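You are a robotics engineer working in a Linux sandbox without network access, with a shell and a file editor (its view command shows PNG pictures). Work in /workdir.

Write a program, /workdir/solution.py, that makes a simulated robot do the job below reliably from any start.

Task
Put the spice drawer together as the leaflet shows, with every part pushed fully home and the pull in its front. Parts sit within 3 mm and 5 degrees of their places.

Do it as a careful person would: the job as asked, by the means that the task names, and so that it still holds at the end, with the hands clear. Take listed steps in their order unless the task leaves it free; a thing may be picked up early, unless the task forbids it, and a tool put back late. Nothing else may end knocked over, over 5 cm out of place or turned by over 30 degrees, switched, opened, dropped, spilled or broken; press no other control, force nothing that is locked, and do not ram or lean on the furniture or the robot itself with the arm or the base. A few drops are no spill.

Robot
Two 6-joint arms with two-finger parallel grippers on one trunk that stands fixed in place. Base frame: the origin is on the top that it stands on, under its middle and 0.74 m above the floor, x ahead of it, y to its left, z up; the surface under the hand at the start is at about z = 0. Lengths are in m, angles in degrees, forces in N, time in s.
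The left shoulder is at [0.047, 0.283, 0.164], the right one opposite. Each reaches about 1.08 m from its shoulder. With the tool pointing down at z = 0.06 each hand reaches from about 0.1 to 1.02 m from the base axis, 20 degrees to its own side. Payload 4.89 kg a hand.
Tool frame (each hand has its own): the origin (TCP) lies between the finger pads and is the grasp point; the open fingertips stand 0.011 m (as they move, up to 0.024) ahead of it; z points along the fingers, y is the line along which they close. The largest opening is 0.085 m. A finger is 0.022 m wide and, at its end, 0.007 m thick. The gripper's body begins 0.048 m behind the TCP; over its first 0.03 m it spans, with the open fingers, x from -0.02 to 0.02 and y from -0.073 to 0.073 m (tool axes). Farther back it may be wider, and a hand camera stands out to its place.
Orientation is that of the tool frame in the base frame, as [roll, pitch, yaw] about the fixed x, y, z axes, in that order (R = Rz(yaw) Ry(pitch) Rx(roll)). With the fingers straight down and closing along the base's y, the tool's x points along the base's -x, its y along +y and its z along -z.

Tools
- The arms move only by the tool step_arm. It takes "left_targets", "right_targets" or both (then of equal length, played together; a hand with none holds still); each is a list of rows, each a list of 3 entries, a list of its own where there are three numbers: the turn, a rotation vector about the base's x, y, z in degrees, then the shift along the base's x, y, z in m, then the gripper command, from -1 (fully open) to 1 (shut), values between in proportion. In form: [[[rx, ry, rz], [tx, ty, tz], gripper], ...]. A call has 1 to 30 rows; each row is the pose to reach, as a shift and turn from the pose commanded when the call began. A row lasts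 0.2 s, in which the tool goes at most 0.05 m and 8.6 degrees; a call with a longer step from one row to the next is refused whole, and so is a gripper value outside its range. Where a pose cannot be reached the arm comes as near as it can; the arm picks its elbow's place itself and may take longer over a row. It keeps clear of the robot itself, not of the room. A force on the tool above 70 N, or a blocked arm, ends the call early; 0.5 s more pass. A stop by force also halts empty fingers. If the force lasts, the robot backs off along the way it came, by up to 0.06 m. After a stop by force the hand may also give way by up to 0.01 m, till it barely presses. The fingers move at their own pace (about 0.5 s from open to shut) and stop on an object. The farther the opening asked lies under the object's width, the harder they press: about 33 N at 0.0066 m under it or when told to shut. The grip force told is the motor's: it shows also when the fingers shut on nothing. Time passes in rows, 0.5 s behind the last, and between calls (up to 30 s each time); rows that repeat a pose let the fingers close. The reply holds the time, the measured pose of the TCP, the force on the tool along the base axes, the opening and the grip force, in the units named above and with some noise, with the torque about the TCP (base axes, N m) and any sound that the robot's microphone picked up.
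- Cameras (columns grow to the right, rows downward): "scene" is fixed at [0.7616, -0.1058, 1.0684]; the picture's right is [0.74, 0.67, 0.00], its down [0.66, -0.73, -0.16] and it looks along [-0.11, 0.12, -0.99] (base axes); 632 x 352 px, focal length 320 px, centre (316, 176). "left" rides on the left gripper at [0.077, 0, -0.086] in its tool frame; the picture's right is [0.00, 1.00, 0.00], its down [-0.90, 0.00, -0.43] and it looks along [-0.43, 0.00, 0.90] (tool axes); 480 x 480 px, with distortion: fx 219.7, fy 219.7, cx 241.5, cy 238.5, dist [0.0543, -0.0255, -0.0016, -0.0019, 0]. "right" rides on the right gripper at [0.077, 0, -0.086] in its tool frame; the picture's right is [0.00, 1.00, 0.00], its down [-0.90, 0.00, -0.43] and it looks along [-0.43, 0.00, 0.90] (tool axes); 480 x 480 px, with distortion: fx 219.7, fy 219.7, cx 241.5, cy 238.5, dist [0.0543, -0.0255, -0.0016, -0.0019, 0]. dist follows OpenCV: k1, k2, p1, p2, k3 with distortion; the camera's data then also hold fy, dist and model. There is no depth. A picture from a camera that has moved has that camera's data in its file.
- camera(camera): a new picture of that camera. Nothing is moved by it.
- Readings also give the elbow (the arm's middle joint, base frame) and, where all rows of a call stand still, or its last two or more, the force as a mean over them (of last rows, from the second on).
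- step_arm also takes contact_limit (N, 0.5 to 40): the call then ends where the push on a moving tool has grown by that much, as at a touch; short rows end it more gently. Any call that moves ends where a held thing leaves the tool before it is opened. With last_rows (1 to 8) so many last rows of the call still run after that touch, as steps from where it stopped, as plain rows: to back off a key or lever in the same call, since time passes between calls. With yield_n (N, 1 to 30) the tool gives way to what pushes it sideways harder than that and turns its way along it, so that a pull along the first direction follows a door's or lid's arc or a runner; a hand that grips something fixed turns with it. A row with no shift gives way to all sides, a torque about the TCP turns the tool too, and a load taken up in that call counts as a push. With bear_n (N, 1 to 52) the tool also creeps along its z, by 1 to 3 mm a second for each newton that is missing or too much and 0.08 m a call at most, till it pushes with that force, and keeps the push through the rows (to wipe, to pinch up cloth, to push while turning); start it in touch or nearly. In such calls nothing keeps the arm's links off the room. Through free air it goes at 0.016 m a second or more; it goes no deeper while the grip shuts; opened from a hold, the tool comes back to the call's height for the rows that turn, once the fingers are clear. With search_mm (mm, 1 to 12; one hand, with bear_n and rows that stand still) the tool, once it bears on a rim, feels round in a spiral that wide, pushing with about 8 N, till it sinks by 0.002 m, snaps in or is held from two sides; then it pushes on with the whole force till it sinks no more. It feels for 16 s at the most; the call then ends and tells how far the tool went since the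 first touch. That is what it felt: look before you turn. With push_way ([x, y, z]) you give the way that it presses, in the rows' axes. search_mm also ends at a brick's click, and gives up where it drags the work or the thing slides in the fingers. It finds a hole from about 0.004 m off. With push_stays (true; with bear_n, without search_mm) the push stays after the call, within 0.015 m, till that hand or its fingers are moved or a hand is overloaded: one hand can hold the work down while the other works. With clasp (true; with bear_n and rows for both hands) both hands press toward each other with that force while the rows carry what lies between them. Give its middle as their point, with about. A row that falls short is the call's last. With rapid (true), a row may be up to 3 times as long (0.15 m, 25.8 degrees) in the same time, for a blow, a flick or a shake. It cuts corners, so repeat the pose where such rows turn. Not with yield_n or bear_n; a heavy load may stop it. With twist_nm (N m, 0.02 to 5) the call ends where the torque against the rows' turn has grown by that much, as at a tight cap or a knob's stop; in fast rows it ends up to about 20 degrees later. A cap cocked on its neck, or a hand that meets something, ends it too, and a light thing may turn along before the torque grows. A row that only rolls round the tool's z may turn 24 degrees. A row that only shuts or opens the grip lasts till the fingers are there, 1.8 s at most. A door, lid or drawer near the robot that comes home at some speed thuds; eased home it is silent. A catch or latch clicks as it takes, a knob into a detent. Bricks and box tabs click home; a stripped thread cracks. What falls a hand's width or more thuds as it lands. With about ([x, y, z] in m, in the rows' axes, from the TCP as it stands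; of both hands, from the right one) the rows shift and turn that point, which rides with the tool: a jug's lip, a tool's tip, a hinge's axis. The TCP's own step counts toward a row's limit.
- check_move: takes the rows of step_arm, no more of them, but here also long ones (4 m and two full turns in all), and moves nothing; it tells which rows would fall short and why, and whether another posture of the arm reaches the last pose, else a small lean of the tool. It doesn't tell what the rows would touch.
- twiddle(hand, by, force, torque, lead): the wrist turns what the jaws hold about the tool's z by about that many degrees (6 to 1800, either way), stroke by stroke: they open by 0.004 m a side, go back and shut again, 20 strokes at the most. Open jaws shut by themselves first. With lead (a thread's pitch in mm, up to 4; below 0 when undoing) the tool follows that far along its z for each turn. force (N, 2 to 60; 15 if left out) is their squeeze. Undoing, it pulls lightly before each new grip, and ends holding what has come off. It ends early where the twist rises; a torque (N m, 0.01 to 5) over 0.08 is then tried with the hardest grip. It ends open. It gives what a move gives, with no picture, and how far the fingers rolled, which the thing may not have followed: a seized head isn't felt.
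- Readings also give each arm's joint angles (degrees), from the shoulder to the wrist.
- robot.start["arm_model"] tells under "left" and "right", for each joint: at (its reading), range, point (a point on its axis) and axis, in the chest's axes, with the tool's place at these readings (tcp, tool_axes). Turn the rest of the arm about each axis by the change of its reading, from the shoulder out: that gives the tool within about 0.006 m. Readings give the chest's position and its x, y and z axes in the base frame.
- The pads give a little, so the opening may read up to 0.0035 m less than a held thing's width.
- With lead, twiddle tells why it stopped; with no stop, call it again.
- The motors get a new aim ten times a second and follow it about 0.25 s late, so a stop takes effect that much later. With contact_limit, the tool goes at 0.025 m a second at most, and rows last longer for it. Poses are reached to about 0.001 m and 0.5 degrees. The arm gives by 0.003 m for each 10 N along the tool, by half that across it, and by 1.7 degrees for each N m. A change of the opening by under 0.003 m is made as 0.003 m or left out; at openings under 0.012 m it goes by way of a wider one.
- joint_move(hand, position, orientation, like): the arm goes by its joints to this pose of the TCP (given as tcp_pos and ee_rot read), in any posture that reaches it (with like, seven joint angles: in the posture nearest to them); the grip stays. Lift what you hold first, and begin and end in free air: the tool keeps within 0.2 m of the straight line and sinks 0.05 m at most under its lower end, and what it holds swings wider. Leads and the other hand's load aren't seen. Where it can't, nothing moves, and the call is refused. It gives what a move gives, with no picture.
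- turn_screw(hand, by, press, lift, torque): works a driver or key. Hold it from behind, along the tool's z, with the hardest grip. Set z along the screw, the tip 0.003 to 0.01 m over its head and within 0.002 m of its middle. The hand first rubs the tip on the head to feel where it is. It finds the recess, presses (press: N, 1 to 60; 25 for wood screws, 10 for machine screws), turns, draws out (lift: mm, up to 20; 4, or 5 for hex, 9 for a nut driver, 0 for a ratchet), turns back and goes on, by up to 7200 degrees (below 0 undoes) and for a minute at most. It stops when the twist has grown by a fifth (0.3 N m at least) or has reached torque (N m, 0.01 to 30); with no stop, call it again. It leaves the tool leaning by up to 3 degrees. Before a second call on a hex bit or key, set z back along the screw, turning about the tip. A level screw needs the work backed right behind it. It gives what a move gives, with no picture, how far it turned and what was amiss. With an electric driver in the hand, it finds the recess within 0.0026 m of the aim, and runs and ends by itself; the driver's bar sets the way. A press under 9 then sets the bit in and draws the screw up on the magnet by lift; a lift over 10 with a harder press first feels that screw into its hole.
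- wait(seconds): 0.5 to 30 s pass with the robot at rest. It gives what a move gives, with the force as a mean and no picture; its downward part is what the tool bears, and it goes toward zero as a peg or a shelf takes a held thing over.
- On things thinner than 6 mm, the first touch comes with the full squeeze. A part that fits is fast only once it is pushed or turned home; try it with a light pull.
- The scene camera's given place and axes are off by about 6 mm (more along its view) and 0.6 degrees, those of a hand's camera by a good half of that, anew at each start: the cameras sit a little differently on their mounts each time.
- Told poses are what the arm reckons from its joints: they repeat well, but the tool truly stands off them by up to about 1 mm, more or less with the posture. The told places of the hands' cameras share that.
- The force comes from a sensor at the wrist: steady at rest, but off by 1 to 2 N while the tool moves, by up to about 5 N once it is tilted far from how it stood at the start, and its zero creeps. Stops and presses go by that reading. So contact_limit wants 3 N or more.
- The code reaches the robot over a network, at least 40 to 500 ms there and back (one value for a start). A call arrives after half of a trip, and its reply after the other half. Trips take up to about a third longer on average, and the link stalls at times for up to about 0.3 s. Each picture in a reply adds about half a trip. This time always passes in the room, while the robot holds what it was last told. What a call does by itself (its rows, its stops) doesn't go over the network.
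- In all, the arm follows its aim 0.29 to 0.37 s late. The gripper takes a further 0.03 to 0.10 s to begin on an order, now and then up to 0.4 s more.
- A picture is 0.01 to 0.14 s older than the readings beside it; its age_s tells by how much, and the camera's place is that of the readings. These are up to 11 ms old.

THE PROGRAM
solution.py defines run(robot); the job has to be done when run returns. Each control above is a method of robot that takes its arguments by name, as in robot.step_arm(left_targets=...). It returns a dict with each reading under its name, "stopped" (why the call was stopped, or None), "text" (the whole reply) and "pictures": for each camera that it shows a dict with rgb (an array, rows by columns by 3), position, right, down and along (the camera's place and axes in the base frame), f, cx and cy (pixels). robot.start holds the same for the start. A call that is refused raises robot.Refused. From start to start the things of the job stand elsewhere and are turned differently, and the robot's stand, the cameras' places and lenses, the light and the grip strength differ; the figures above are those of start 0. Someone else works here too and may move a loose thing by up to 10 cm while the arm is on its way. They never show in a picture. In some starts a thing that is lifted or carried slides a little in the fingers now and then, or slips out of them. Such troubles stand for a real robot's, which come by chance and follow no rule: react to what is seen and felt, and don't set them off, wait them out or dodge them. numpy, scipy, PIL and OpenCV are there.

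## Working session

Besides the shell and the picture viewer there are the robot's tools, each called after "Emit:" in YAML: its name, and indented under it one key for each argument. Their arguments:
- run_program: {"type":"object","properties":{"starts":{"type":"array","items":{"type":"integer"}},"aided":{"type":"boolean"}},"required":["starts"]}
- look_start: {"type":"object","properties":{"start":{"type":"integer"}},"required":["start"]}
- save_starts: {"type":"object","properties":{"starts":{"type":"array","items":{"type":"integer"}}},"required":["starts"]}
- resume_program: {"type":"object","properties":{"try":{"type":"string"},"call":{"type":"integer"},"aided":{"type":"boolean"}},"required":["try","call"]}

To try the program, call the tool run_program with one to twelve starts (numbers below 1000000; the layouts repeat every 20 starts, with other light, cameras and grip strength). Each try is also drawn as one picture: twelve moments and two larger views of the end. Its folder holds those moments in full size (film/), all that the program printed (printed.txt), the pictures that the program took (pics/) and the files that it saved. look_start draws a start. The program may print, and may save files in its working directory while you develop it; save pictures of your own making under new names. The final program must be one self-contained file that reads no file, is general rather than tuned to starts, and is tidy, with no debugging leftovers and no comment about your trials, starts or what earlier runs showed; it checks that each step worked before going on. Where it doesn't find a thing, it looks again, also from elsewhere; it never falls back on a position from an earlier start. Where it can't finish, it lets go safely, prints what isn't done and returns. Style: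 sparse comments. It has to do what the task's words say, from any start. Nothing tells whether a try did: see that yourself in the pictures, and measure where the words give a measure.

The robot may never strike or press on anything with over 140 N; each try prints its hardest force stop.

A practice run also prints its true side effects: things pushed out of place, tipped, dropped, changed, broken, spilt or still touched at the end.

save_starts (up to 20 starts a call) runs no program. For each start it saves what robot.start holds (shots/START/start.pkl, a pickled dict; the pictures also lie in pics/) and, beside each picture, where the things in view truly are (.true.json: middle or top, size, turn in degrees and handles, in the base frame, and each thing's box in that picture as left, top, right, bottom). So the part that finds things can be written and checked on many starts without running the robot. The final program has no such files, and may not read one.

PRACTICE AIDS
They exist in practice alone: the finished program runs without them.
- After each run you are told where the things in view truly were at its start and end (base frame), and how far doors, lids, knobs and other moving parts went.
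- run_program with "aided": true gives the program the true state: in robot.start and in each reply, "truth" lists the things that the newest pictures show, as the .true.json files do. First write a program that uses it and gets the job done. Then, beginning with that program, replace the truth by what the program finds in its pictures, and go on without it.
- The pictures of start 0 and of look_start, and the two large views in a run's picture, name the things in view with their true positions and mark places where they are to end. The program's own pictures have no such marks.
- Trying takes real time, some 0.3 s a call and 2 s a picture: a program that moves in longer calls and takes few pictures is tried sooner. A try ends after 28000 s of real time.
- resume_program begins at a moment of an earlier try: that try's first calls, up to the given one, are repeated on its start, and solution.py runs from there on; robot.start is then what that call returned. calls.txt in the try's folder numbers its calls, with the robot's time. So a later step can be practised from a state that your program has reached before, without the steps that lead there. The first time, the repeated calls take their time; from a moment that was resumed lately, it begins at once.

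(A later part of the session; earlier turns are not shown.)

```bash
cd /workdir; cat src/c1_vision.py src/c2_search.py
```

```text
# ---------------------------------------------------------------- pictures and pose fitting

class Link:
    """A pose that a fit may adjust; it is drawn toward its anchor, or without one toward where it was."""

    def __init__(self, T, anchor=None):
        self.T, self.anchor = np.array(T, float), anchor


def chain_pose(chain):
    T = np.eye(4)
    for link in chain:
        T = T @ link.T
    return T


class Part(Link):
    """T is the pose on its parent: the base (None), an arm that holds it, or the drawer's front."""

    def __init__(self, name, shape, thickness=0.0, home=np.eye(4)):
        super().__init__(np.eye(4))
        self.name, self.shape, self.thickness, self.home = name, shape, thickness, home
        self.parent = self.grasp = self.source = self.stand = None
        self.known = False
        self.misses = []

    def chain(self, view=None):
        if self.parent is None:
            return [self]
        if isinstance(self.parent, Part):
            return self.parent.chain(view) + [self]
        return [view.tools[self.parent] if view else Link(self.parent.error @ self.parent.pose), self]

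    def pose(self, view=None):
        return chain_pose(self.chain(view))

    @property
    def middle(self):
        return apply(self.pose(), self.shape.middle)

    def attach(self, parent):
        T = self.pose()
        self.parent = parent
        self.T = inv(chain_pose(self.chain()[:-1])) @ T

    def play(self, deviations):
        """Six standard deviations along the parent's axes, restated along the part's own."""
        return np.sqrt(np.reshape(deviations, (2, 3)) ** 2 @ self.T[:3, :3] ** 2).ravel()


def camera_pose(picture):
    T = np.eye(4)
    T[:3, :3] = Rotation.from_matrix(np.array([picture[k] for k in ("right", "down", "along")]).T).as_matrix()
    T[:3, 3] = 1000 * np.asarray(picture["position"])
    return T


@cache
def hand_shape(width):
    """The room that a gripper and its wrist take, in the tool frame."""
    w, tip = width / 2, fingertip(width)
    solids = [box((-40, 40), (-45, 45), (-260, -70)), box((-20, 20), (-46, 46), (-70, -50)), box((40, 100), (-24, 24), (-135, -92))]
    for s in (1, -1):
        solids += [box((-11.5, 11.5), (s * (w - 0.3), s * (w + 8)), (tip - 39, tip + 0.5)),
                   box((-9, 9), (s * w, s * (w + 13.5)), (tip - 39, tip - 9)),
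                   np.vstack([box((-20, 20), (s * (w + 2), s * (w + 27)), (tip - 60, tip - 44)),
                              box((-14, 14), (s * (w + 2), s * (w + 15)), (tip - 36,)),
                              box((-20, 20), (s * 8, s * (62 + 0.28 * w)), (-85, -60))])]
    return Shape(solids, spacing=15)


def pads_shape(width):
    pad = np.vstack([box((-11, 8), (0, 6.45), (-37.3, 0.3)), box((11,), (1.3, 6.45), (-37.3, -3.4))]) + (0, width / 2, fingertip(width))
    return Shape([pad, pad * (1, -1, 1)], spacing=1.0)


def fingertip(width):
    """How far the fingertips stand ahead of the TCP."""
    return np.sqrt(57.15 ** 2 - (width / 2 - 5.3) ** 2) - 33.4


class View:
    """A picture with the poses of the camera and of both hands."""

    def __init__(self, picture, arm, tools, hands):
        self.picture, self.rgb = picture, np.asarray(picture["rgb"])
        self.ycc = cv2.GaussianBlur(cv2.cvtColor(self.rgb.astype(np.float32), cv2.COLOR_RGB2YCrCb), (0, 0), 0.6)
        self.size = np.array(self.rgb.shape[1::-1])
        self.focal = np.array([picture["f"], picture.get("fy", picture["f"])])
        self.centre = np.array([picture["cx"], picture["cy"]])
        self.dist = picture.get("dist", np.zeros(5))
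        self.arm, self.tools, self.hands = arm, tools, hands
        self.chain = [tools[arm], arm.seat, Link(arm.mount)] if arm else [Link(camera_pose(picture))]

    def pose(self):
        return chain_pose(self.chain)

    def pixels(self, q):
        """Pixels of points given in the camera's frame; far outside the picture for points that it can't see."""
        depth = np.maximum(q[..., 2], 1e-3)
        x, y = np.clip(q[..., 0] / depth, -1.5, 1.5), np.clip(q[..., 1] / depth, -1.5, 1.5)
        k1, k2, p1, p2, k3 = self.dist
        r = np.minimum(x * x + y * y, 2.6)
        f = 1 + r * (k1 + r * (k2 + r * k3))
        uv = np.stack([x * f + 2 * p1 * x * y + p2 * (r + 2 * x * x), y * f + p1 * (r + 2 * y * y) + 2 * p2 * x * y], -1)
        return np.where(q[..., 2:] > 5, uv * self.focal + self.centre, -1000)

    def inside(self, uv, border=4):
        return ((uv > border) & (uv < self.size - 1 - border)).all(-1)

    def clear(self, points, parts):
        """Which of the points (base frame) neither a part nor a hand hides."""
        eye = self.pose()[:3, 3]
        left = np.arange(len(points))
        blocks = [(self.hands[a], self.tools[a].T, 0.7) for a in self.hands] + [(p.shape, p.pose(self), 0) for p in parts]
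        for shape, T, margin in blocks:
            local = inv(T)
            e, p = apply(local, eye), apply(local, points[left])
            way = p - e
            t = np.clip(way @ (shape.middle - e) / (way * way).sum(1), 0, 1)
            near = np.nonzero(norm(e + t[:, None] * way - shape.middle) < norm(shape.high - shape.middle) + 1)[0]
            left = np.delete(left, near[shape.hides(e, p[near], margin)])
        clear = np.zeros(len(points), bool)
        clear[left] = True
        return clear

    def edges(self, wanted, parts):
        """Per wanted part, the edge samples that should show here: pixels, normals, and which lie well apart from other edges."""
        camera = self.pose()
        found = []
        for part in wanted:
            shape, T = part.shape, part.pose(self)
            facing = np.einsum("nkd,nd->nk", shape.faces, apply(inv(T), camera[:3, 3]) - shape.points) > 0
            uv = self.pixels(apply(inv(camera) @ T, shape.points))
            i = np.nonzero(self.inside(uv) & ((facing[:, 0] != facing[:, 1]) | (facing[:, 0] & shape.sharp)))[0]
            i = i[self.clear(apply(T, shape.points[i]), parts)]
            along = self.pixels(apply(inv(camera) @ T, shape.points[i] + 0.1 * shape.ways[i])) - uv[i]
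            found.append((part, i, uv[i], along[:, ::-1] * (-1, 1) / np.maximum(norm(along), 1e-9)[:, None]))
        uv, normal = (np.vstack([f[k] for f in found]) for k in (2, 3))
        a, b = cKDTree(uv).query_pairs(4.5, output_type="ndarray").T
        alike = (normal[a] * normal[b]).sum(1)
        gap = np.abs(((uv[a] - uv[b]) * (normal[a] + np.sign(alike)[:, None] * normal[b])).sum(1)) / 2
        beside = (gap > 0.4) & (gap < 3) & (np.abs(alike) > 0.9)
        alone = ~np.isin(np.arange(len(uv)), np.r_[a[beside], b[beside]])
        alone = np.split(alone, np.cumsum([len(f[1]) for f in found])[:-1])
        return [(*f, a) for f, a in zip(found, alone) if len(a) > 2]

    @cached_property
    def edge_distances(self):
        """For twelve directions, how far each pixel is from an edge that runs that way."""
        dx, dy = (cv2.Sobel(self.ycc, cv2.CV_32F, *d) for d in ((1, 0), (0, 1)))
        edge = cv2.Canny(dx.astype(np.int16), dy.astype(np.int16), 18, 36, L2gradient=True) > 0
        way = np.degrees(np.arctan2(2 * (dx * dy).sum(2), (dx * dx - dy * dy).sum(2))) + 180
        return np.array([cv2.distanceTransform((~edge | (np.abs(wrap(way - 30 * k)) > 32)).astype(np.uint8), cv2.DIST_L2, 3)
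                         for k in range(12)])

    def edge_gap(self, q, further):
        """Pixels from each point (camera frame) to the nearest edge that runs toward the further point."""
        uv = self.pixels(q)
        way = self.pixels(further) - uv
        k = np.round(np.degrees(np.arctan2(way[..., 1], way[..., 0])) / 15).astype(int) % 12
        u, v = np.moveaxis(np.clip(np.round(uv).astype(int), 0, self.size - 1), -1, 0)
        return np.where(self.inside(uv), self.edge_distances[k, v, u], 9)

    def offsets(self, uv, normal, reach):
        """Signed distance in pixels to the likeliest edge along each normal, and that edge's strength."""
        s = np.arange(-reach - 1, reach + 1.01, 0.25)
        profile = 0
        for k in (-1, 0, 1):
            m = ((uv + k * normal[:, ::-1] * (1, -1))[:, None] + s[:, None] * normal[:, None]).astype(np.float32)
            profile = profile + cv2.remap(self.ycc, m[..., 0], m[..., 1], cv2.INTER_CUBIC, borderMode=cv2.BORDER_REPLICATE) / 3
        slope, s = norm(profile[:, 4:] - profile[:, :-4]), s[2:-2]
        mid = slope[:, 1:-1]
        score = ((mid >= slope[:, :-2]) & (mid > slope[:, 2:])) * np.minimum(mid, 20 + 0.2 * mid) * np.exp(-0.5 * (s[1:-1] / reach) ** 2)
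        best, rows = score.argmax(1) + 1, np.arange(len(uv))
        a, b, c = (slope[rows, best + k] for k in (-1, 0, 1))
        seen = score.max(1) > 2.5
        return np.where(seen, s[best] + 0.125 * (a - c) / np.minimum(a - 2 * b + c, -1e-6), reach), b * seen


EDGE_WEIGHT = lambda n: 1


def fit(views, wanted, parts, free, reaches=(4, 2.5, 1.5, 1.5)):
    """Moves the free links (link: its six standard deviations) until the wanted parts' edges lie on those in the views.

    Returns for each wanted part the share of its edges that are met, the few cross edges counting for more,
    and how many samples could be seen."""
    links = list(free)
    before = [link.T if link.anchor is None else link.anchor for link in links]
    stiffness = 1 / np.concatenate([free[link] for link in links]).astype(float) ** 2
    for reach in reaches:
        moved = [inv(T) @ link.T for T, link in zip(before, links)]
        H = np.diag(stiffness)
        g = -stiffness * np.concatenate([np.r_[T[:3, 3], turn_of(T)] for T in moved])
        tally = {part: np.zeros((2, 3)) for part in wanted}
        for view in views:
            camera = view.pose()
            for part, i, uv, normal, alone in view.edges(wanted, parts):
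                error, strength = view.offsets(uv, normal, reach)
                axis = np.abs(part.shape.ways[i]).argmax(1)
                tally[part] += np.bincount(axis, alone & (np.abs(error) < 0.8) & (strength > 5), 3), np.bincount(axis, alone, 3)
                weight = np.minimum(strength / 15, 1) ** 2 / (1 + (4 * error / reach) ** 2) ** 2 / (0.4 * reach) ** 2
                weight[~alone] *= 0.25
                weight *= EDGE_WEIGHT(np.bincount(part.shape.edges[i])[part.shape.edges[i]])
                world = apply(part.pose(view), part.shape.points[i])
                q = apply(inv(camera), world)
                slope = np.stack([((view.pixels(q + 0.01 * d) - uv) * normal).sum(1) for d in np.eye(3)], 1) / 0.01
                slope = slope @ camera[:3, :3].T
                J = np.zeros((len(i), len(g)))
                for chain, sign in ((part.chain(view), 1), (view.chain, -1)):
                    for n, link in enumerate(chain):
                        if link in free:
                            frame = chain_pose(chain[:n + 1])
                            local, k = slope @ frame[:3, :3], 6 * links.index(link)
                            J[:, k:k + 6] += sign * np.c_[local, np.radians(np.cross(apply(inv(frame), world), local))]
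                H += J.T @ (J * weight[:, None])
                g += J.T @ (weight * error)
        for link, step in zip(links, np.linalg.solve(H, g).reshape(-1, 6)):
            link.T = link.T @ pose(step[:3], step[3:])
    return {part: ((met / np.sqrt(count + 1)).sum() / max(np.sqrt(count).sum(), 1), count.sum()) for part, (met, count) in tally.items()}


# ---------------------------------------------------------------- searching

RESTING = (1.5, 1.5, 0.2, 0.1, 0.1, 1.5)
FALLEN = (1.5, 1.5, 1.5, 2, 2, 1.5)
STEADY = (1, 1, 1, 0.1, 0.1, 0.1)
HELD = (0.4, 0.4, 0.4, 0.3, 0.3, 0.3)
SLID = (1.5, 0.4, 1.5, 0.3, 1.5, 0.3)


def grid(counts):
    return np.array(list(product(*(range(-n, n + 1) for n in counts))), float)


def scan(views, wanted, parts, link, span, step, frame=np.eye(4), blur=3.0):
    """Tries a grid of moves of the link about a frame on it, leaves it where the edges agree best and returns that score."""
    samples, of_camera = [], link in views[0].chain
    for view in views:
        points, ways, to_camera = [], [], np.eye(4)
        for part, i, *_ in view.edges(wanted, parts):
            if not of_camera:
                chain = part.chain(view)
                to_camera = inv(view.pose()) @ chain_pose(chain[:chain.index(link) + 1]) @ frame
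            T = inv(view.pose() @ to_camera) @ part.pose(view)
            points.append(apply(T, part.shape.points[i]))
            ways.append(part.shape.ways[i] @ T[:3, :3].T)
        if points:
            every = 1 + sum(map(len, points)) // 140
            samples.append((view, to_camera, np.vstack(points)[::every], np.vstack(ways)[::every], every))
    if not samples:
        return 0.0
    step = np.repeat(step, 3)
    moves, around = grid(np.round(span / step).astype(int)) * step, grid(np.sign(span).astype(int))
    for blur in (blur, 0.6 * blur, 0.35 * blur):
        score = 0
        for view, to_camera, points, ways, every in samples:
            T = to_camera @ pose(moves[:, :3], moves[:, 3:])
            score = score + every * np.exp(-0.5 * (view.edge_gap(apply(T, points), apply(T, points + ways)) / blur) ** 2).sum(1)
        best, step = moves[np.argsort(-score)[:12]], step * 0.4
        moves = (best[:, None] + around * step).reshape(-1, 6)
    move = frame @ pose(best[0, :3], best[0, 3:]) @ inv(frame)
    link.T = link.T @ (inv(move) if of_camera else move)
    return score.max() / sum(every * len(points) for _, _, points, _, every in samples)


def edge_field(views, parts, low, high, z, scale):
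    """Edges of all views laid onto a level plane, as doubled directions; those that truly lie in the plane add up."""
    x, y = np.meshgrid(np.arange(low[0], high[0], scale), np.arange(low[1], high[1], scale))
    points = np.dstack([x, y, np.full(x.shape, z)])
    field, total = 0, 1e-6
    for view in views:
        q = apply(inv(view.pose()), points)
        uv = view.pixels(q).astype(np.float32)
        coarse = points[2::4, 2::4] - (0, 0, 2)
        clear = view.clear(coarse.reshape(-1, 3), parts).reshape(coarse.shape[:2]).astype(np.float32)
        weight = view.inside(uv) * cv2.resize(clear, x.shape[::-1]) / np.maximum(norm(q), 250) ** 2
        flat = cv2.GaussianBlur(cv2.remap(view.ycc, uv[..., 0], uv[..., 1], cv2.INTER_LINEAR), (0, 0), 0.5)
        dx, dy = (cv2.Sobel(flat, cv2.CV_32F, *d, scale=0.125) for d in ((1, 0), (0, 1)))
        tensor = np.dstack([(dx * dx - dy * dy).sum(2), 2 * (dx * dy).sum(2)])
        field = field + tensor * (weight / ((dx * dx + dy * dy).sum(2) + 40))[..., None]
        total = total + weight
    return (field / total[..., None]).astype(np.float32)


def candidates(views, parts, shape, rest, low, high, scale=2.0, count=4):
    """The likeliest places, but for a half turn, of a shape that rests as given with its middle between two corners."""
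    points, ways, height = shape.outline(rest)
    radius = int(norm(points[:, :2]).max() / scale) + 2
    low, high = low - radius * scale, high + radius * scale
    field = edge_field(views, parts, low, high, height, scale)
    doubled = 2 * np.arctan2(ways[:, 0], -ways[:, 1])
    yaws = np.arange(0, 180, np.clip(130 / radius, 1.5, 10))
    scores = []
    for yaw in yaws:
        template = np.zeros((2 * radius + 1, 2 * radius + 1, 2), np.float32)
        u, v = np.round(apply(at(yaw=yaw), points)[:, :2] / scale + radius).astype(int).T
        np.add.at(template, (v, u), np.c_[np.cos(doubled + np.radians(2 * yaw)), np.sin(doubled + np.radians(2 * yaw))] / len(points))
        scores.append(cv2.matchTemplate(field, template, cv2.TM_CCORR))
    score, best = np.max(scores, 0), np.argmax(scores, 0)
    found = []
    for _ in range(count):
        v, u = np.unravel_index(score.argmax(), score.shape)
        found.append(at(*(low + scale * (radius + np.array([u, v]))), 0, yaws[best[v, u]]))
        score[max(v - 5, 0):v + 6, max(u - 5, 0):u + 6] = -1
    return found


def level_frame(part):
    return inv(part.pose()) @ at(*part.middle, yaw_of(part.pose()))


def overlaps(part, others):
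    core = apply(part.pose(), 0.6 * part.shape.points + 0.4 * part.shape.middle)
    return any(other.shape.holds(apply(inv(other.pose()), core), -1).mean() > 0.3 for other in others)


def best_views(views, point, count=4):
    seeing = [v for v in views if v.inside(v.pixels(apply(inv(v.pose()), point)), 20) and v.clear(point[None], [])[0]]
    return sorted(seeing, key=lambda v: norm(v.pose()[:3, 3] - point))[:count]


def trial(views, part, parts, play, reaches=(4, 3, 2, 1.5)):
    """Fits the part alone and tells how well it then explains the views, from 0 to 1."""
    tools = {link: link.T for view in views for link in view.tools.values()}
    share, count = fit(views, [part], parts, {part: part.play(play), **dict.fromkeys(tools, STEADY)}, reaches)[part]
    for link in tools:
        link.T = tools[link]
    return share * count / (count + 20)


def track(views, part, parts, span, plays, frame, middle=np.eye(4)):
    """Fits the part where it is expected and where a scan about a frame on it leads; the latter has to be clearly better."""
    expected = part.T
    scan(views, [part], parts, part, (0, 1, 0, 0, 0, 0), (2.5, 2.5), frame)
    near = trial(views, part, parts, plays[0], (2.5, 1.5, 1.5)), part.T
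    part.T = expected @ frame @ middle @ inv(frame)
    scan(views, [part], parts, part, span, (2.5, 2.5), frame)
    wide = trial(views, part, parts, plays[1], (2.5, 1.5, 1.5)), part.T
    part.T = wide[1] if wide[0] > near[0] + 0.07 else near[1]


def face_the_dado(views, part, parts):
    """Turns the standing back round if the notch in its top edge shows on the other side."""
    spots = apply(part.pose(), [(x, y, BACK.high[2] + 0.2) for x in (3, -3) for y in (0, -8, 8)])
    contrast = np.zeros(2)
    for view in views:
        uv = view.pixels(apply(inv(view.pose()), spots))
        if view.inside(uv).all() and view.clear(spots, parts).all():
            colours = np.array([cv2.getRectSubPix(view.ycc, (1, 1), tuple(p))[0, 0] for p in uv]).reshape(2, 3, 3)
            contrast += norm(colours[:, 0] - colours[:, 1:].mean(1))
    if contrast[1] > contrast[0]:
        part.T = part.T @ at(yaw=180)


def search(views, part, others, rests, low, high, askew=False):
    """Puts the part where it explains the views best, and tells how sure that is, from 0 to 1."""
    tries, results, parts = [], [(0.0, part.T)], others + [part]
    for rest in rests:
        for place, half in product(candidates(views, others, part.shape, rest, low, high), (0, 180)):
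            part.T = place @ at(yaw=half) @ rest
            near = best_views(views, part.middle)
            if near and not overlaps(part, others):
                tries.append((scan(near, [part], parts, part, (3, 3, 0, 0, 0, 2), (3, 2), inv(rest)), part.T, near))
    for _, T, near in sorted(tries, key=lambda t: -t[0])[:12 if askew else 6]:
        part.T = T
        results.append((trial(near, part, parts, RESTING), part.T))
        if askew and max(r[0] for r in results) < 0.8:
            part.T = T
            for span in ((3, 3, 9, 20, 20, 0), (6, 6, 6, 4, 4, 4)):
                scan(near, [part], parts, part, span, (3, 4), level_frame(part))
            results.append((trial(near, part, parts, FALLEN) - 0.04, part.T))
    sure, part.T = max(results, key=lambda r: r[0])
    if part.shape is BACK:
        face_the_dado(best_views(views, part.middle), part, others)
    return sure


def paper_only(picture):
    """The picture with all that is bright and colourless in white, print included, and the rest in black."""
    rgb = np.asarray(picture["rgb"], np.float32)
    paper = (rgb.min(2) > 0.62 * np.percentile(rgb, 99)) & (rgb.min(2) > 0.8 * rgb.max(2))
    mask = cv2.morphologyEx(paper.astype(np.uint8), cv2.MORPH_CLOSE, np.ones((7, 7)))
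    return dict(picture, rgb=np.dstack([200 * cv2.morphologyEx(mask, cv2.MORPH_OPEN, np.ones((5, 5)))] * 3))
```

```bash
cd /workdir; cat src/d_arm.py src/e_scene.py
```

```text
# ---------------------------------------------------------------- arms

DOWN = pose(turn=(0, 180, 0))
CLEAR_Z = 150.0


class Trouble(Exception):
    """A step did not work out."""


def hand(x=0.0, y=0.0, z=0.0, heading=0.0, lean=0.0):
    """A tool pose with the fingers down, the camera behind it as seen along the heading."""
    return at(x, y, z, heading) @ pose(turn=(lean, 0, 0)) @ DOWN


def from_angles(position, angles):
    T = pose(position)
    T[:3, :3] = Rotation.from_euler("xyz", angles, degrees=True).as_matrix()
    return T


def angles_of(T):
    return Rotation.from_matrix(T[:3, :3]).as_euler("xyz", degrees=True)


def snap(T):
    """The arm takes its aims in whole millimetres and half degrees."""
    return from_angles(np.round(T[:3, 3]), np.round(2 * angles_of(T)) / 2)


def distance(A, B):
    return norm(A[:3, 3] - B[:3, 3]) + norm(turn_of(A @ inv(B)))


def between(A, B, pace, swing):
    shift, turn = B[:3, 3] - A[:3, 3], turn_of(B @ inv(A))
    n = max(1, int(np.ceil(max(norm(shift) / pace, norm(turn) / swing) - 1e-6)))
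    shares = np.arange(1, n + 1)[:, None] / n
    return list(pose(A[:3, 3] + shares * shift, shares * turn) @ pose(turn=turn_of(A)))


class Arm:
    def __init__(self, rig, name):
        self.rig, self.name = rig, name
        self.side = 1 if name == "left" else -1
        self.command = -1.0
        self.aim = self.pose
        self.adrift = False
        self.held, self.held_width = None, 0.0
        self.foot = 1000 * (np.array(rig.state["arm_model"][name]["point"][0]) + rig.state["chest position"])
        self.error = np.eye(4)
        self.mount = inv(self.pose) @ camera_pose(rig.state["pictures"][name])
        self.seat = Link(np.eye(4))

    def read(self, key):
        return self.rig.state[f"{self.name}_{key}"]

    @property
    def pose(self):
        return from_angles(1000 * np.array(self.read("tcp_pos")), self.read("ee_rot"))

    @property
    def width(self):
        return 1000 * self.read("gripper_width")

    @property
    def force(self):
        return np.array(self.read("contact_force"))

    @property
    def torque(self):
        return np.array(self.read("wrist_torque"))

    @property
    def other(self):
        return self.rig.arms[self.side > 0]

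    def azimuth(self, wrist):
        way = wrist[:2] - self.foot[:2]
        return np.degrees(np.arctan2(way[1], way[0]) + self.side * np.arcsin(min(134 / norm(way), 1)))

    def posture(self, T):
        """At this tool pose: how far the arm is stretched, how far its last joint is turned, and its links as capsules."""
        wrist = apply(T, (0, 0, -242))
        ahead, across, up = at(yaw=self.azimuth(wrist))[:3, :3].T
        out, back = self.side * across, np.cross(across, T[:3, 2])
        back /= norm(back)
        shoulder, knuckle = self.foot - 138 * out, wrist + 100 * back
        stretch = norm(knuckle - shoulder)
        lift = np.arctan2((knuckle - shoulder) @ ahead, knuckle[2] - shoulder[2])
        lift -= np.arccos(np.clip((425 ** 2 + stretch ** 2 - 392 ** 2) / (2 * 425 * stretch), -1, 1))
        elbow = shoulder + 425 * (np.sin(lift) * ahead + np.cos(lift) * up)
        links = [(shoulder + 100 * out, shoulder - 20 * out, 60), (shoulder, elbow, 50), (elbow + 131 * out, knuckle + 127 * out, 40),
                 (knuckle + 140 * out, knuckle, 40), (knuckle + 22 * back, wrist, 40), (wrist, apply(T, (0, 0, -70)), 40),
                 (*apply(T, [(0, 0, -110), (75, 0, -110)]), 30)]
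        return stretch, np.degrees(np.arctan2(back @ T[:3, 1], back @ T[:3, 0])), links

    def twist(self, T):
        return self.posture(T)[1]

    def strain(self, T, obstacle, beside=None):
        """How much of a safe distance the arm lacks at T, to the obstacle's points and to the other arm at the pose beside it.

        It is very large where the arm can't get to T from above."""
        lacks = [0.0]
        for stretch, twist, links in map(self.posture, (self.above(T), T)):
            if not 170 < stretch < 805 or abs(twist) > 168 or T[2, 2] > -0.55:
                return 500.0
            lacks += [radius + 9 - obstacle.query(np.linspace(a, b, 40))[0].min() for a, b, radius in links]
        if beside is not None:
            for (a, b, r), (c, d, s) in product(links[2:], self.other.posture(beside)[2][2:]):
                lacks.append(2 * (r + s + 30 - cdist(np.linspace(a, b, 20), np.linspace(c, d, 20)).min()))
        return max(lacks)

    def play(self, poses, **options):
        """Runs the poses as rows; tells why they were stopped, if they were."""
        base = self.aim
        rows = [[turn_of(T @ inv(base)).tolist(), ((T[:3, 3] - base[:3, 3]) / 1000).tolist(), self.command] for T in poses]
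        self.rig.state = self.rig.robot.step_arm(**{self.name + "_targets": rows}, **options)
        stopped, fell_short = self.rig.state["stopped"], "out of reach" in self.rig.state["text"]
        self.aim = poses[-1]
        if stopped or fell_short:
            path = [T for a, b in zip([base] + poses, poses) for T in between(a, b, 0.2, 0.2)]
            self.aim = min(path, key=lambda T: distance(T, self.pose))
            self.other.aim = self.other.pose
            self.adrift = self.other.adrift = True
        if distance(self.aim, self.pose) > (2.2 if stopped or fell_short else 15) and (stopped or norm(self.force) < 10):
            self.aim = self.pose
        for arm in self.rig.arms:
            if arm.held and arm.width < 0.5 * arm.held_width:
                arm.held.known = False
                raise Trouble(f"the {arm.let_go().name} slipped out of the fingers")
        if fell_short:
            raise Trouble(f"the {self.name} arm can't reach where it should")
        return stopped

    def go(self, *targets, pace=40.0, rest=0, **options):
        stops = [self.aim] + [snap(T) for T in targets]
        poses = [T for a, b in zip(stops, stops[1:]) for T in between(a, b, pace, 8.0)] + stops[-1:] * rest
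        for k in range(0, len(poses), 30):
            stopped = self.play(poses[k:k + 30], **options)
            if stopped:
                return stopped

    def shift(self, shift, **options):
        return self.go(pose(shift) @ self.aim, **options)

    def above(self, T):
        rise = max(CLEAR_Z - T[2, 3], 0)
        drawn_back = T @ at(z=rise / min(T[2, 2], -0.5))
        return drawn_back if self.posture(drawn_back)[0] < 790 else at(z=rise) @ T

    def reset_aim(self):
        """After a stop the robot's aim is only roughly known; a move by the joints sets it anew."""
        T = snap(self.pose)
        self.rig.state = self.rig.robot.joint_move(hand=self.name, position=(T[:3, 3] / 1000).tolist(),
                                                   orientation=angles_of(T).tolist(), like=self.read("joint angles"))
        self.aim, self.adrift = T, False

    def travel(self, T, opening=None, rest=3):
        """Backs off clear of the work, goes across, turning the way that the wrist allows, and comes in to T."""
        up, over = self.above(self.aim), self.above(T)
        stops = [up, over, T] if distance(self.aim, T) > 12 else [T]
        if abs(self.twist(up) - self.twist(over)) > 110:
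            middle = (up[:3, 3] + over[:3, 3]) / 2
            stops.insert(1, hand(*middle, (self.twist(up) + self.twist(over)) / 2 + self.azimuth(middle)))
        if self.adrift or opening is not None and self.aim[2, 3] < 90:
            self.go(up)
            stops = stops if stops[0] is up else [over, T]
        if self.adrift:
            self.reset_aim()
        if opening is not None:
            self.command = 1 - 2 * opening / 85
        if self.go(*stops, rest=rest) or distance(self.pose, T) > 6:
            raise Trouble(f"the {self.name} hand did not get where it should")

    def set_opening(self, width):
        self.command = 1 - 2 * width / 85
        self.play([self.aim])

    def grip(self, part, width):
        self.set_opening(0)
        if abs(self.width - width) > 3.5:
            self.set_opening(min(self.width + 16, 85))
            raise Trouble(f"the fingers did not close on the {part.name}")
        self.held, self.held_width = part, width
        part.attach(self)

    def let_go(self):
        part, self.held = self.held, None
        part.attach(None)
        return part


class Rig:
    def __init__(self, robot):
        self.robot, self.state = robot, robot.start
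        self.arms = [Arm(self, "left"), Arm(self, "right")]

    def views(self, *cameras, pictures=None):
        """Views from the given hands' cameras; None stands for the scene camera."""
        tools = {arm: Link(arm.pose, arm.pose) for arm in self.arms}
        hands = {arm: hand_shape(round(arm.width)) for arm in self.arms}
        views = []
        for arm in cameras:
            name = arm.name if arm else "scene"
            picture = (pictures or self.robot.camera(camera=name)["pictures"])[name]
            if arm:
                tools[arm].T = tools[arm].anchor = camera_pose(picture) @ inv(arm.mount)
            views.append(View(picture, arm, tools, hands))
        return views


# ---------------------------------------------------------------- keeping track of the parts

SEATED = (0.5, 0.8, 0.1, 0.2, 0.1, 0.8)


def recognised(met, parts, least):
    share, count = np.array([met[part] for part in parts]).T
    return count.sum() > 25 and share @ count / count.sum() > least and (share[count > 60] > least - 0.2).all()


def midway(a, b):
    """The level frame between two points whose y points to the first."""
    return at(*(a + b) / 2, np.degrees(np.arctan2(*(a - b)[1::-1])) - 90)


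def ways_to_lie(shape):
    if shape in (SLAT, PULL):
        turns = [(0, 0, 0)] + [(0, -18, 0), (0, 90, 0)] * (shape is PULL)
    else:
        turns = np.outer((0, 90, -90, 45, -45), np.eye(3)[(shape.high - shape.low).argmax()])
    return [shape.resting(turn) for turn in turns]


class Bench:
    """Where the board, the leaflet and the parts are, and the looking that finds it out."""

    def __init__(self, robot):
        self.rig = Rig(robot)
        self.arms = self.rig.arms
        self.board, self.leaflet = Part("board", BOARD), Part("leaflet", LEAFLET)
        self.front = Part("front", FRONT, 18)
        self.sides = {s: Part(f"{name} side", SIDES[s], 10, at(-5, s * SIDE_Y)) for s, name in ((1, "right"), (-1, "left"))}
        self.slats = [Part(f"{name} slat", SLAT, 48, at(-9 - (k + 0.5) * SLAT_WIDTH, 0, SLAT_Z))
                      for k, name in enumerate(("first", "second", "third"))]
        self.back = Part("back", BACK, 10, at(BACK_DADO - 5))
        self.long = Part("long divider", LONG, 6, at(CROSS_DADO - 5, 0, FLOOR_Z, 90))
        self.short = Part("short divider", SHORT, 6, at(CROSS_DADO - 5, 0, FLOOR_Z))
        self.pull = Part("pull", PULL, 26, at(16, 0, HOLE_Z))
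        self.parts = [self.front, *self.sides.values(), *self.slats, self.back, self.long, self.short, self.pull]
        self.easel = None

    @property
    def known(self):
        return [part for part in self.parts if part.known]

    @property
    def loose(self):
        """The parts outside the drawer, and its front, the largest first."""
        return sorted((part for part in self.parts if part.parent is None), key=lambda part: -norm(part.shape.high - part.shape.low))

    @property
    def drawer(self):
        return [self.front] + [part for part in self.parts if part.parent is self.front]

    def across(self, x, z):
        """The frame midway between like points of the two sides."""
        return midway(*(apply(side.pose(), (x, 0, z)) for side in self.sides.values()))

    def spread(self, x):
        """How far each side stands out from its place, this far behind the front."""
        return {s: s * apply(side.T, (x, 0, 0))[1] - SIDE_Y for s, side in self.sides.items()}

    def place_of(self, part):
        """Where a part between the sides belongs as these stand now."""
        if part is self.long:
            return midway(apply(self.back.pose(), (1, 0, FLOOR_Z)), apply(self.front.T, (-5.1, 0, FLOOR_Z)))
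        return self.across(part.home[0, 3] + 5, part.home[2, 3])

    def is_home(self, part, tolerance):
        off = inv(part.home) @ part.T
        askew = np.degrees(np.arccos(min(off[0, 0], 1))) if part is self.pull else norm(turn_of(off))
        miss = apply(off, part.shape.middle) - part.shape.middle
        return abs(miss[2]) < 1.5 and norm(miss) < tolerance and askew < 4.5

    def park(self, arm):
        T = hand(470, 470 * arm.side, 500)
        if distance(arm.aim, T) > 5:
            arm.travel(T, rest=0)

    def easiest(self, arm, poses, beside=None):
        """The first of the poses that keeps the arm clear of the leaflet and the other arm, else the one that comes nearest to it."""
        return min(poses, key=lambda T: arm.strain(T, self.easel, beside))

    def watch(self, arm, x, y, aside, z, lean):
        """Takes a hand where its camera sees the work, leaning in from its own side."""
        poses = [self.front.T @ hand(x - 25 * k, y + (aside + 10 * k) * arm.side, z + 15 * k, 0, -lean * arm.side) for k in range(7)]
        arm.travel(self.easiest(arm, poses, arm.other.pose), 0)

    def calibrate(self):
        """Finds where each hand's camera sits from how it sees the finger pads."""
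        for arm in self.arms:
            pads = Part("pads", pads_shape(arm.width))
            pads.parent = arm
            bare = View(self.rig.state["pictures"][arm.name], arm, {arm: Link(arm.pose)}, {})
            scan([bare], [pads], [pads], arm.seat, (12, 12, 15, 0, 0, 0), (3, 1), arm.mount, blur=4)
            fit([bare], [pads], [pads], {arm.seat: (3, 3, 3, 0.1, 0.1, 0.1)})

    def find_leaflet(self, papers, span, step):
        scan(papers, [self.leaflet], [self.leaflet], self.leaflet, span, step, blur=5)
        self.easel = cKDTree(apply(self.leaflet.T, EASEL))

    def survey(self, attempt):
        """Finds the board, the leaflet and the parts, and with them how the hands' cameras are turned."""
        for arm in self.arms:
            arm.travel(hand(520 + 20 * attempt, 220 * arm.side, 480, (15 * attempt - 135) * arm.side))
        views = self.rig.views(*self.arms)
        papers = [View(paper_only(view.picture), view.arm, view.tools, view.hands) for view in views]
        place = candidates(views, [], BOARD, np.eye(4), np.array([200, -400]), np.array([900, 400]), 8.0, 1)[0]
        self.board.T = place @ at(yaw=180 * (place[0, 0] < 0))
        self.leaflet.T = self.board.T @ at(-340)
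        self.find_leaflet(papers, (84, 204, 0, 0, 0, 28), (12, 4))

        views += self.tour(0)
        scan(views, [self.board], [self.board], self.board, (15, 15, 0, 0, 0, 3), (3, 1), blur=4)
        free = {self.board: (5, 5, 0.3, 0.05, 0.05, 1)}
        free.update({arm.seat: (0.05, 0.05, 0.05, 0.5, 0.5, 0.5) for arm in self.arms})
        free.update({view.tools[view.arm]: STEADY for view in views})
        met = fit(views, [self.board], [self.board], free, (6, 5, 4, 4, 2.5, 2.5, 1.5, 1.5))
        self.board.known = recognised(met, [self.board], 0.5)
        if not self.board.known:
            raise Trouble("the kit's board was not found")
        self.find_leaflet(papers, (16, 16, 0, 0, 0, 3), (4, 1))
        corners = apply(self.board.T, BOARD.corners)[:, :2]
        for part in self.loose:
            laid_out = at(z=RAIL_TOP if part.shape is SLAT else BOARD_TOP) @ part.shape.resting((0, 0, 0))
            part.known = search(views, part, self.known, [laid_out], corners.min(0), corners.max(0)) > 0.6
        free.update({part: part.play(RESTING) for part in self.known})
        fit(views, self.known + [self.board], self.known + [self.board], free, (2.5, 1.5, 1.5))
        for part in self.known:
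            part.stand = part.T

    def tour(self, x):
        """Views of the whole board from along a line on it; a hand leans where its arm would else touch the leaflet."""
        views = []
        for arm in self.arms:
            s = arm.side
            self.park(arm.other)
            for T in (hand(0, 250 * s, 175, 90 * s), hand(-10, 250 * s, 175), hand(10, 70 * s, 150, 0, -30 * s), hand(0, 130 * s, 175, -90 * s)):
                leaning = [self.board.T @ pose((x, 290 * s, 0), (lean * s, 0, 0)) @ at(y=-290 * s) @ T for lean in (0, 10, 20)]
                T = self.easiest(arm, leaning)
                if arm.strain(T, self.easel) < 12:
                    arm.travel(T)
                    views += self.rig.views(arm)
        return views

    def seek(self, wanted):
        """Looks over the board again, and searches on and around it for what is no longer where it was."""
        views, corners = [], apply(self.board.T, BOARD.corners)[:, :2]
        for x in (0, 80, -50):
            views += self.tour(x)
            for part in self.loose:
                near = best_views(views, part.middle)
                if part.known and near:
                    scan(near, [part], self.known, part, (6, 6, 0, 0, 0, 4), (3, 2), level_frame(part))
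                    part.known = trial(near, part, self.known, RESTING) > 0.55
            for part in self.loose:
                if not part.known:
                    others = [other for other in self.known if other.parent is not part]
                    rests = [at(z=z) @ rest for z in (BOARD_TOP, RAIL_TOP + 2, 0, 61) for rest in ways_to_lie(part.shape)]
                    part.known = search(views, part, others, rests, corners.min(0) - 100, corners.max(0) + 100, askew=True) > 0.55
            if wanted.known and self.front.known:
                return
        raise Trouble(f"the {wanted.name if self.front.known else 'front'} can't be found")

    def refine(self, views, wanted, reaches=(4, 3, 2, 1.5, 1.5)):
        free = {link: STEADY for link in views[0].tools.values()}
        for part in wanted:
            free[part] = part.play(RESTING if part.parent is None else SEATED if part.parent is self.front else HELD)
        met = fit(views, wanted, self.known, free, reaches)
        for view in views:
            view.arm.error = view.tools[view.arm].T @ inv(view.arm.pose)
        return met

    def align(self, views, wanted):
        """Roughly takes out of each view how far its hand stands off its told pose."""
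        for view in views:
            scan([view], wanted, self.known, view.tools[view.arm], (3, 3, 1.5, 0, 0, 0), (1.5, 1), view.arm.mount)

    def look_at_loose(self, arm, part):
        views = self.rig.views(arm)
        track(views, part, self.known, (15, 15, 0, 0, 0, 10), (RESTING, RESTING), level_frame(part))
        part.known = recognised(self.refine(views, [part]), [part], 0.55)
        if not part.known:
            raise Trouble(f"the {part.name} is no longer where it was")

    def track_held(self, views, part):
        track(views, part, self.known, (10, 1, 15, 0, 20, 0), (HELD, SLID), inv(part.T) @ at(z=8), at(z=10))

    def check_hold(self, met, part):
        slide = part.T @ part.grasp
        if not recognised(met, [part], 0.5):
            part.T = inv(part.grasp)
        elif abs(slide[0, 3]) < 9 and -4 < slide[2, 3] < 3 + 0.3 * part.shape.high[2] and abs(turn_of(slide)[1]) < 12:
            return
        raise Trouble(f"the {part.name} has slid in the fingers")

    def look_at_drawer(self, new=None, span=None, hidden=False):
        """Both hands look at the drawer and at what one of them holds; tells whether a newly set part is within a span of its place."""
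        views = self.rig.views(*self.arms)
        self.front.T = at(*self.front.T[:2, 3], BOARD_TOP, yaw_of(self.front.T))
        for part in self.drawer[1:]:
            place = part.home if part in self.sides.values() else part.T
            part.T = at(*place[:2, 3], part.home[2, 3], yaw_of(part.T))
        held, old = [arm.held for arm in self.arms if arm.held and not hidden], [part for part in self.drawer if part is not new]
        scan(views, old, self.known, self.front, (18, 12, 0, 0, 0, 6), (3, 1.5), at(-60 * (len(self.drawer) > 1)))
        self.align(views, old)
        self.refine(views, old, (6, 5, 4, 2.5))
        for part in old[3:9]:
            off = inv(self.place_of(part)) @ part.pose()
            part.T = inv(self.front.T) @ self.place_of(part) @ at(*np.clip(off[:2, 3], -1, 1), 0, np.clip(yaw_of(off), -0.4, 0.4))
        for part in held:
            self.track_held(views, part)
        if new:
            track(views, new, self.known, span, (HELD, SLID), at(*new.shape.middle))
        met = self.refine(views, self.drawer + held, (3, 2, 1.5, 1.5))
        if not recognised(met, old[:3], 0.55):
            raise Trouble("the drawer is not as it was")
        for part in held:
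            self.check_hold(met, part)
        return new and recognised(met, [new], 0.45)
```

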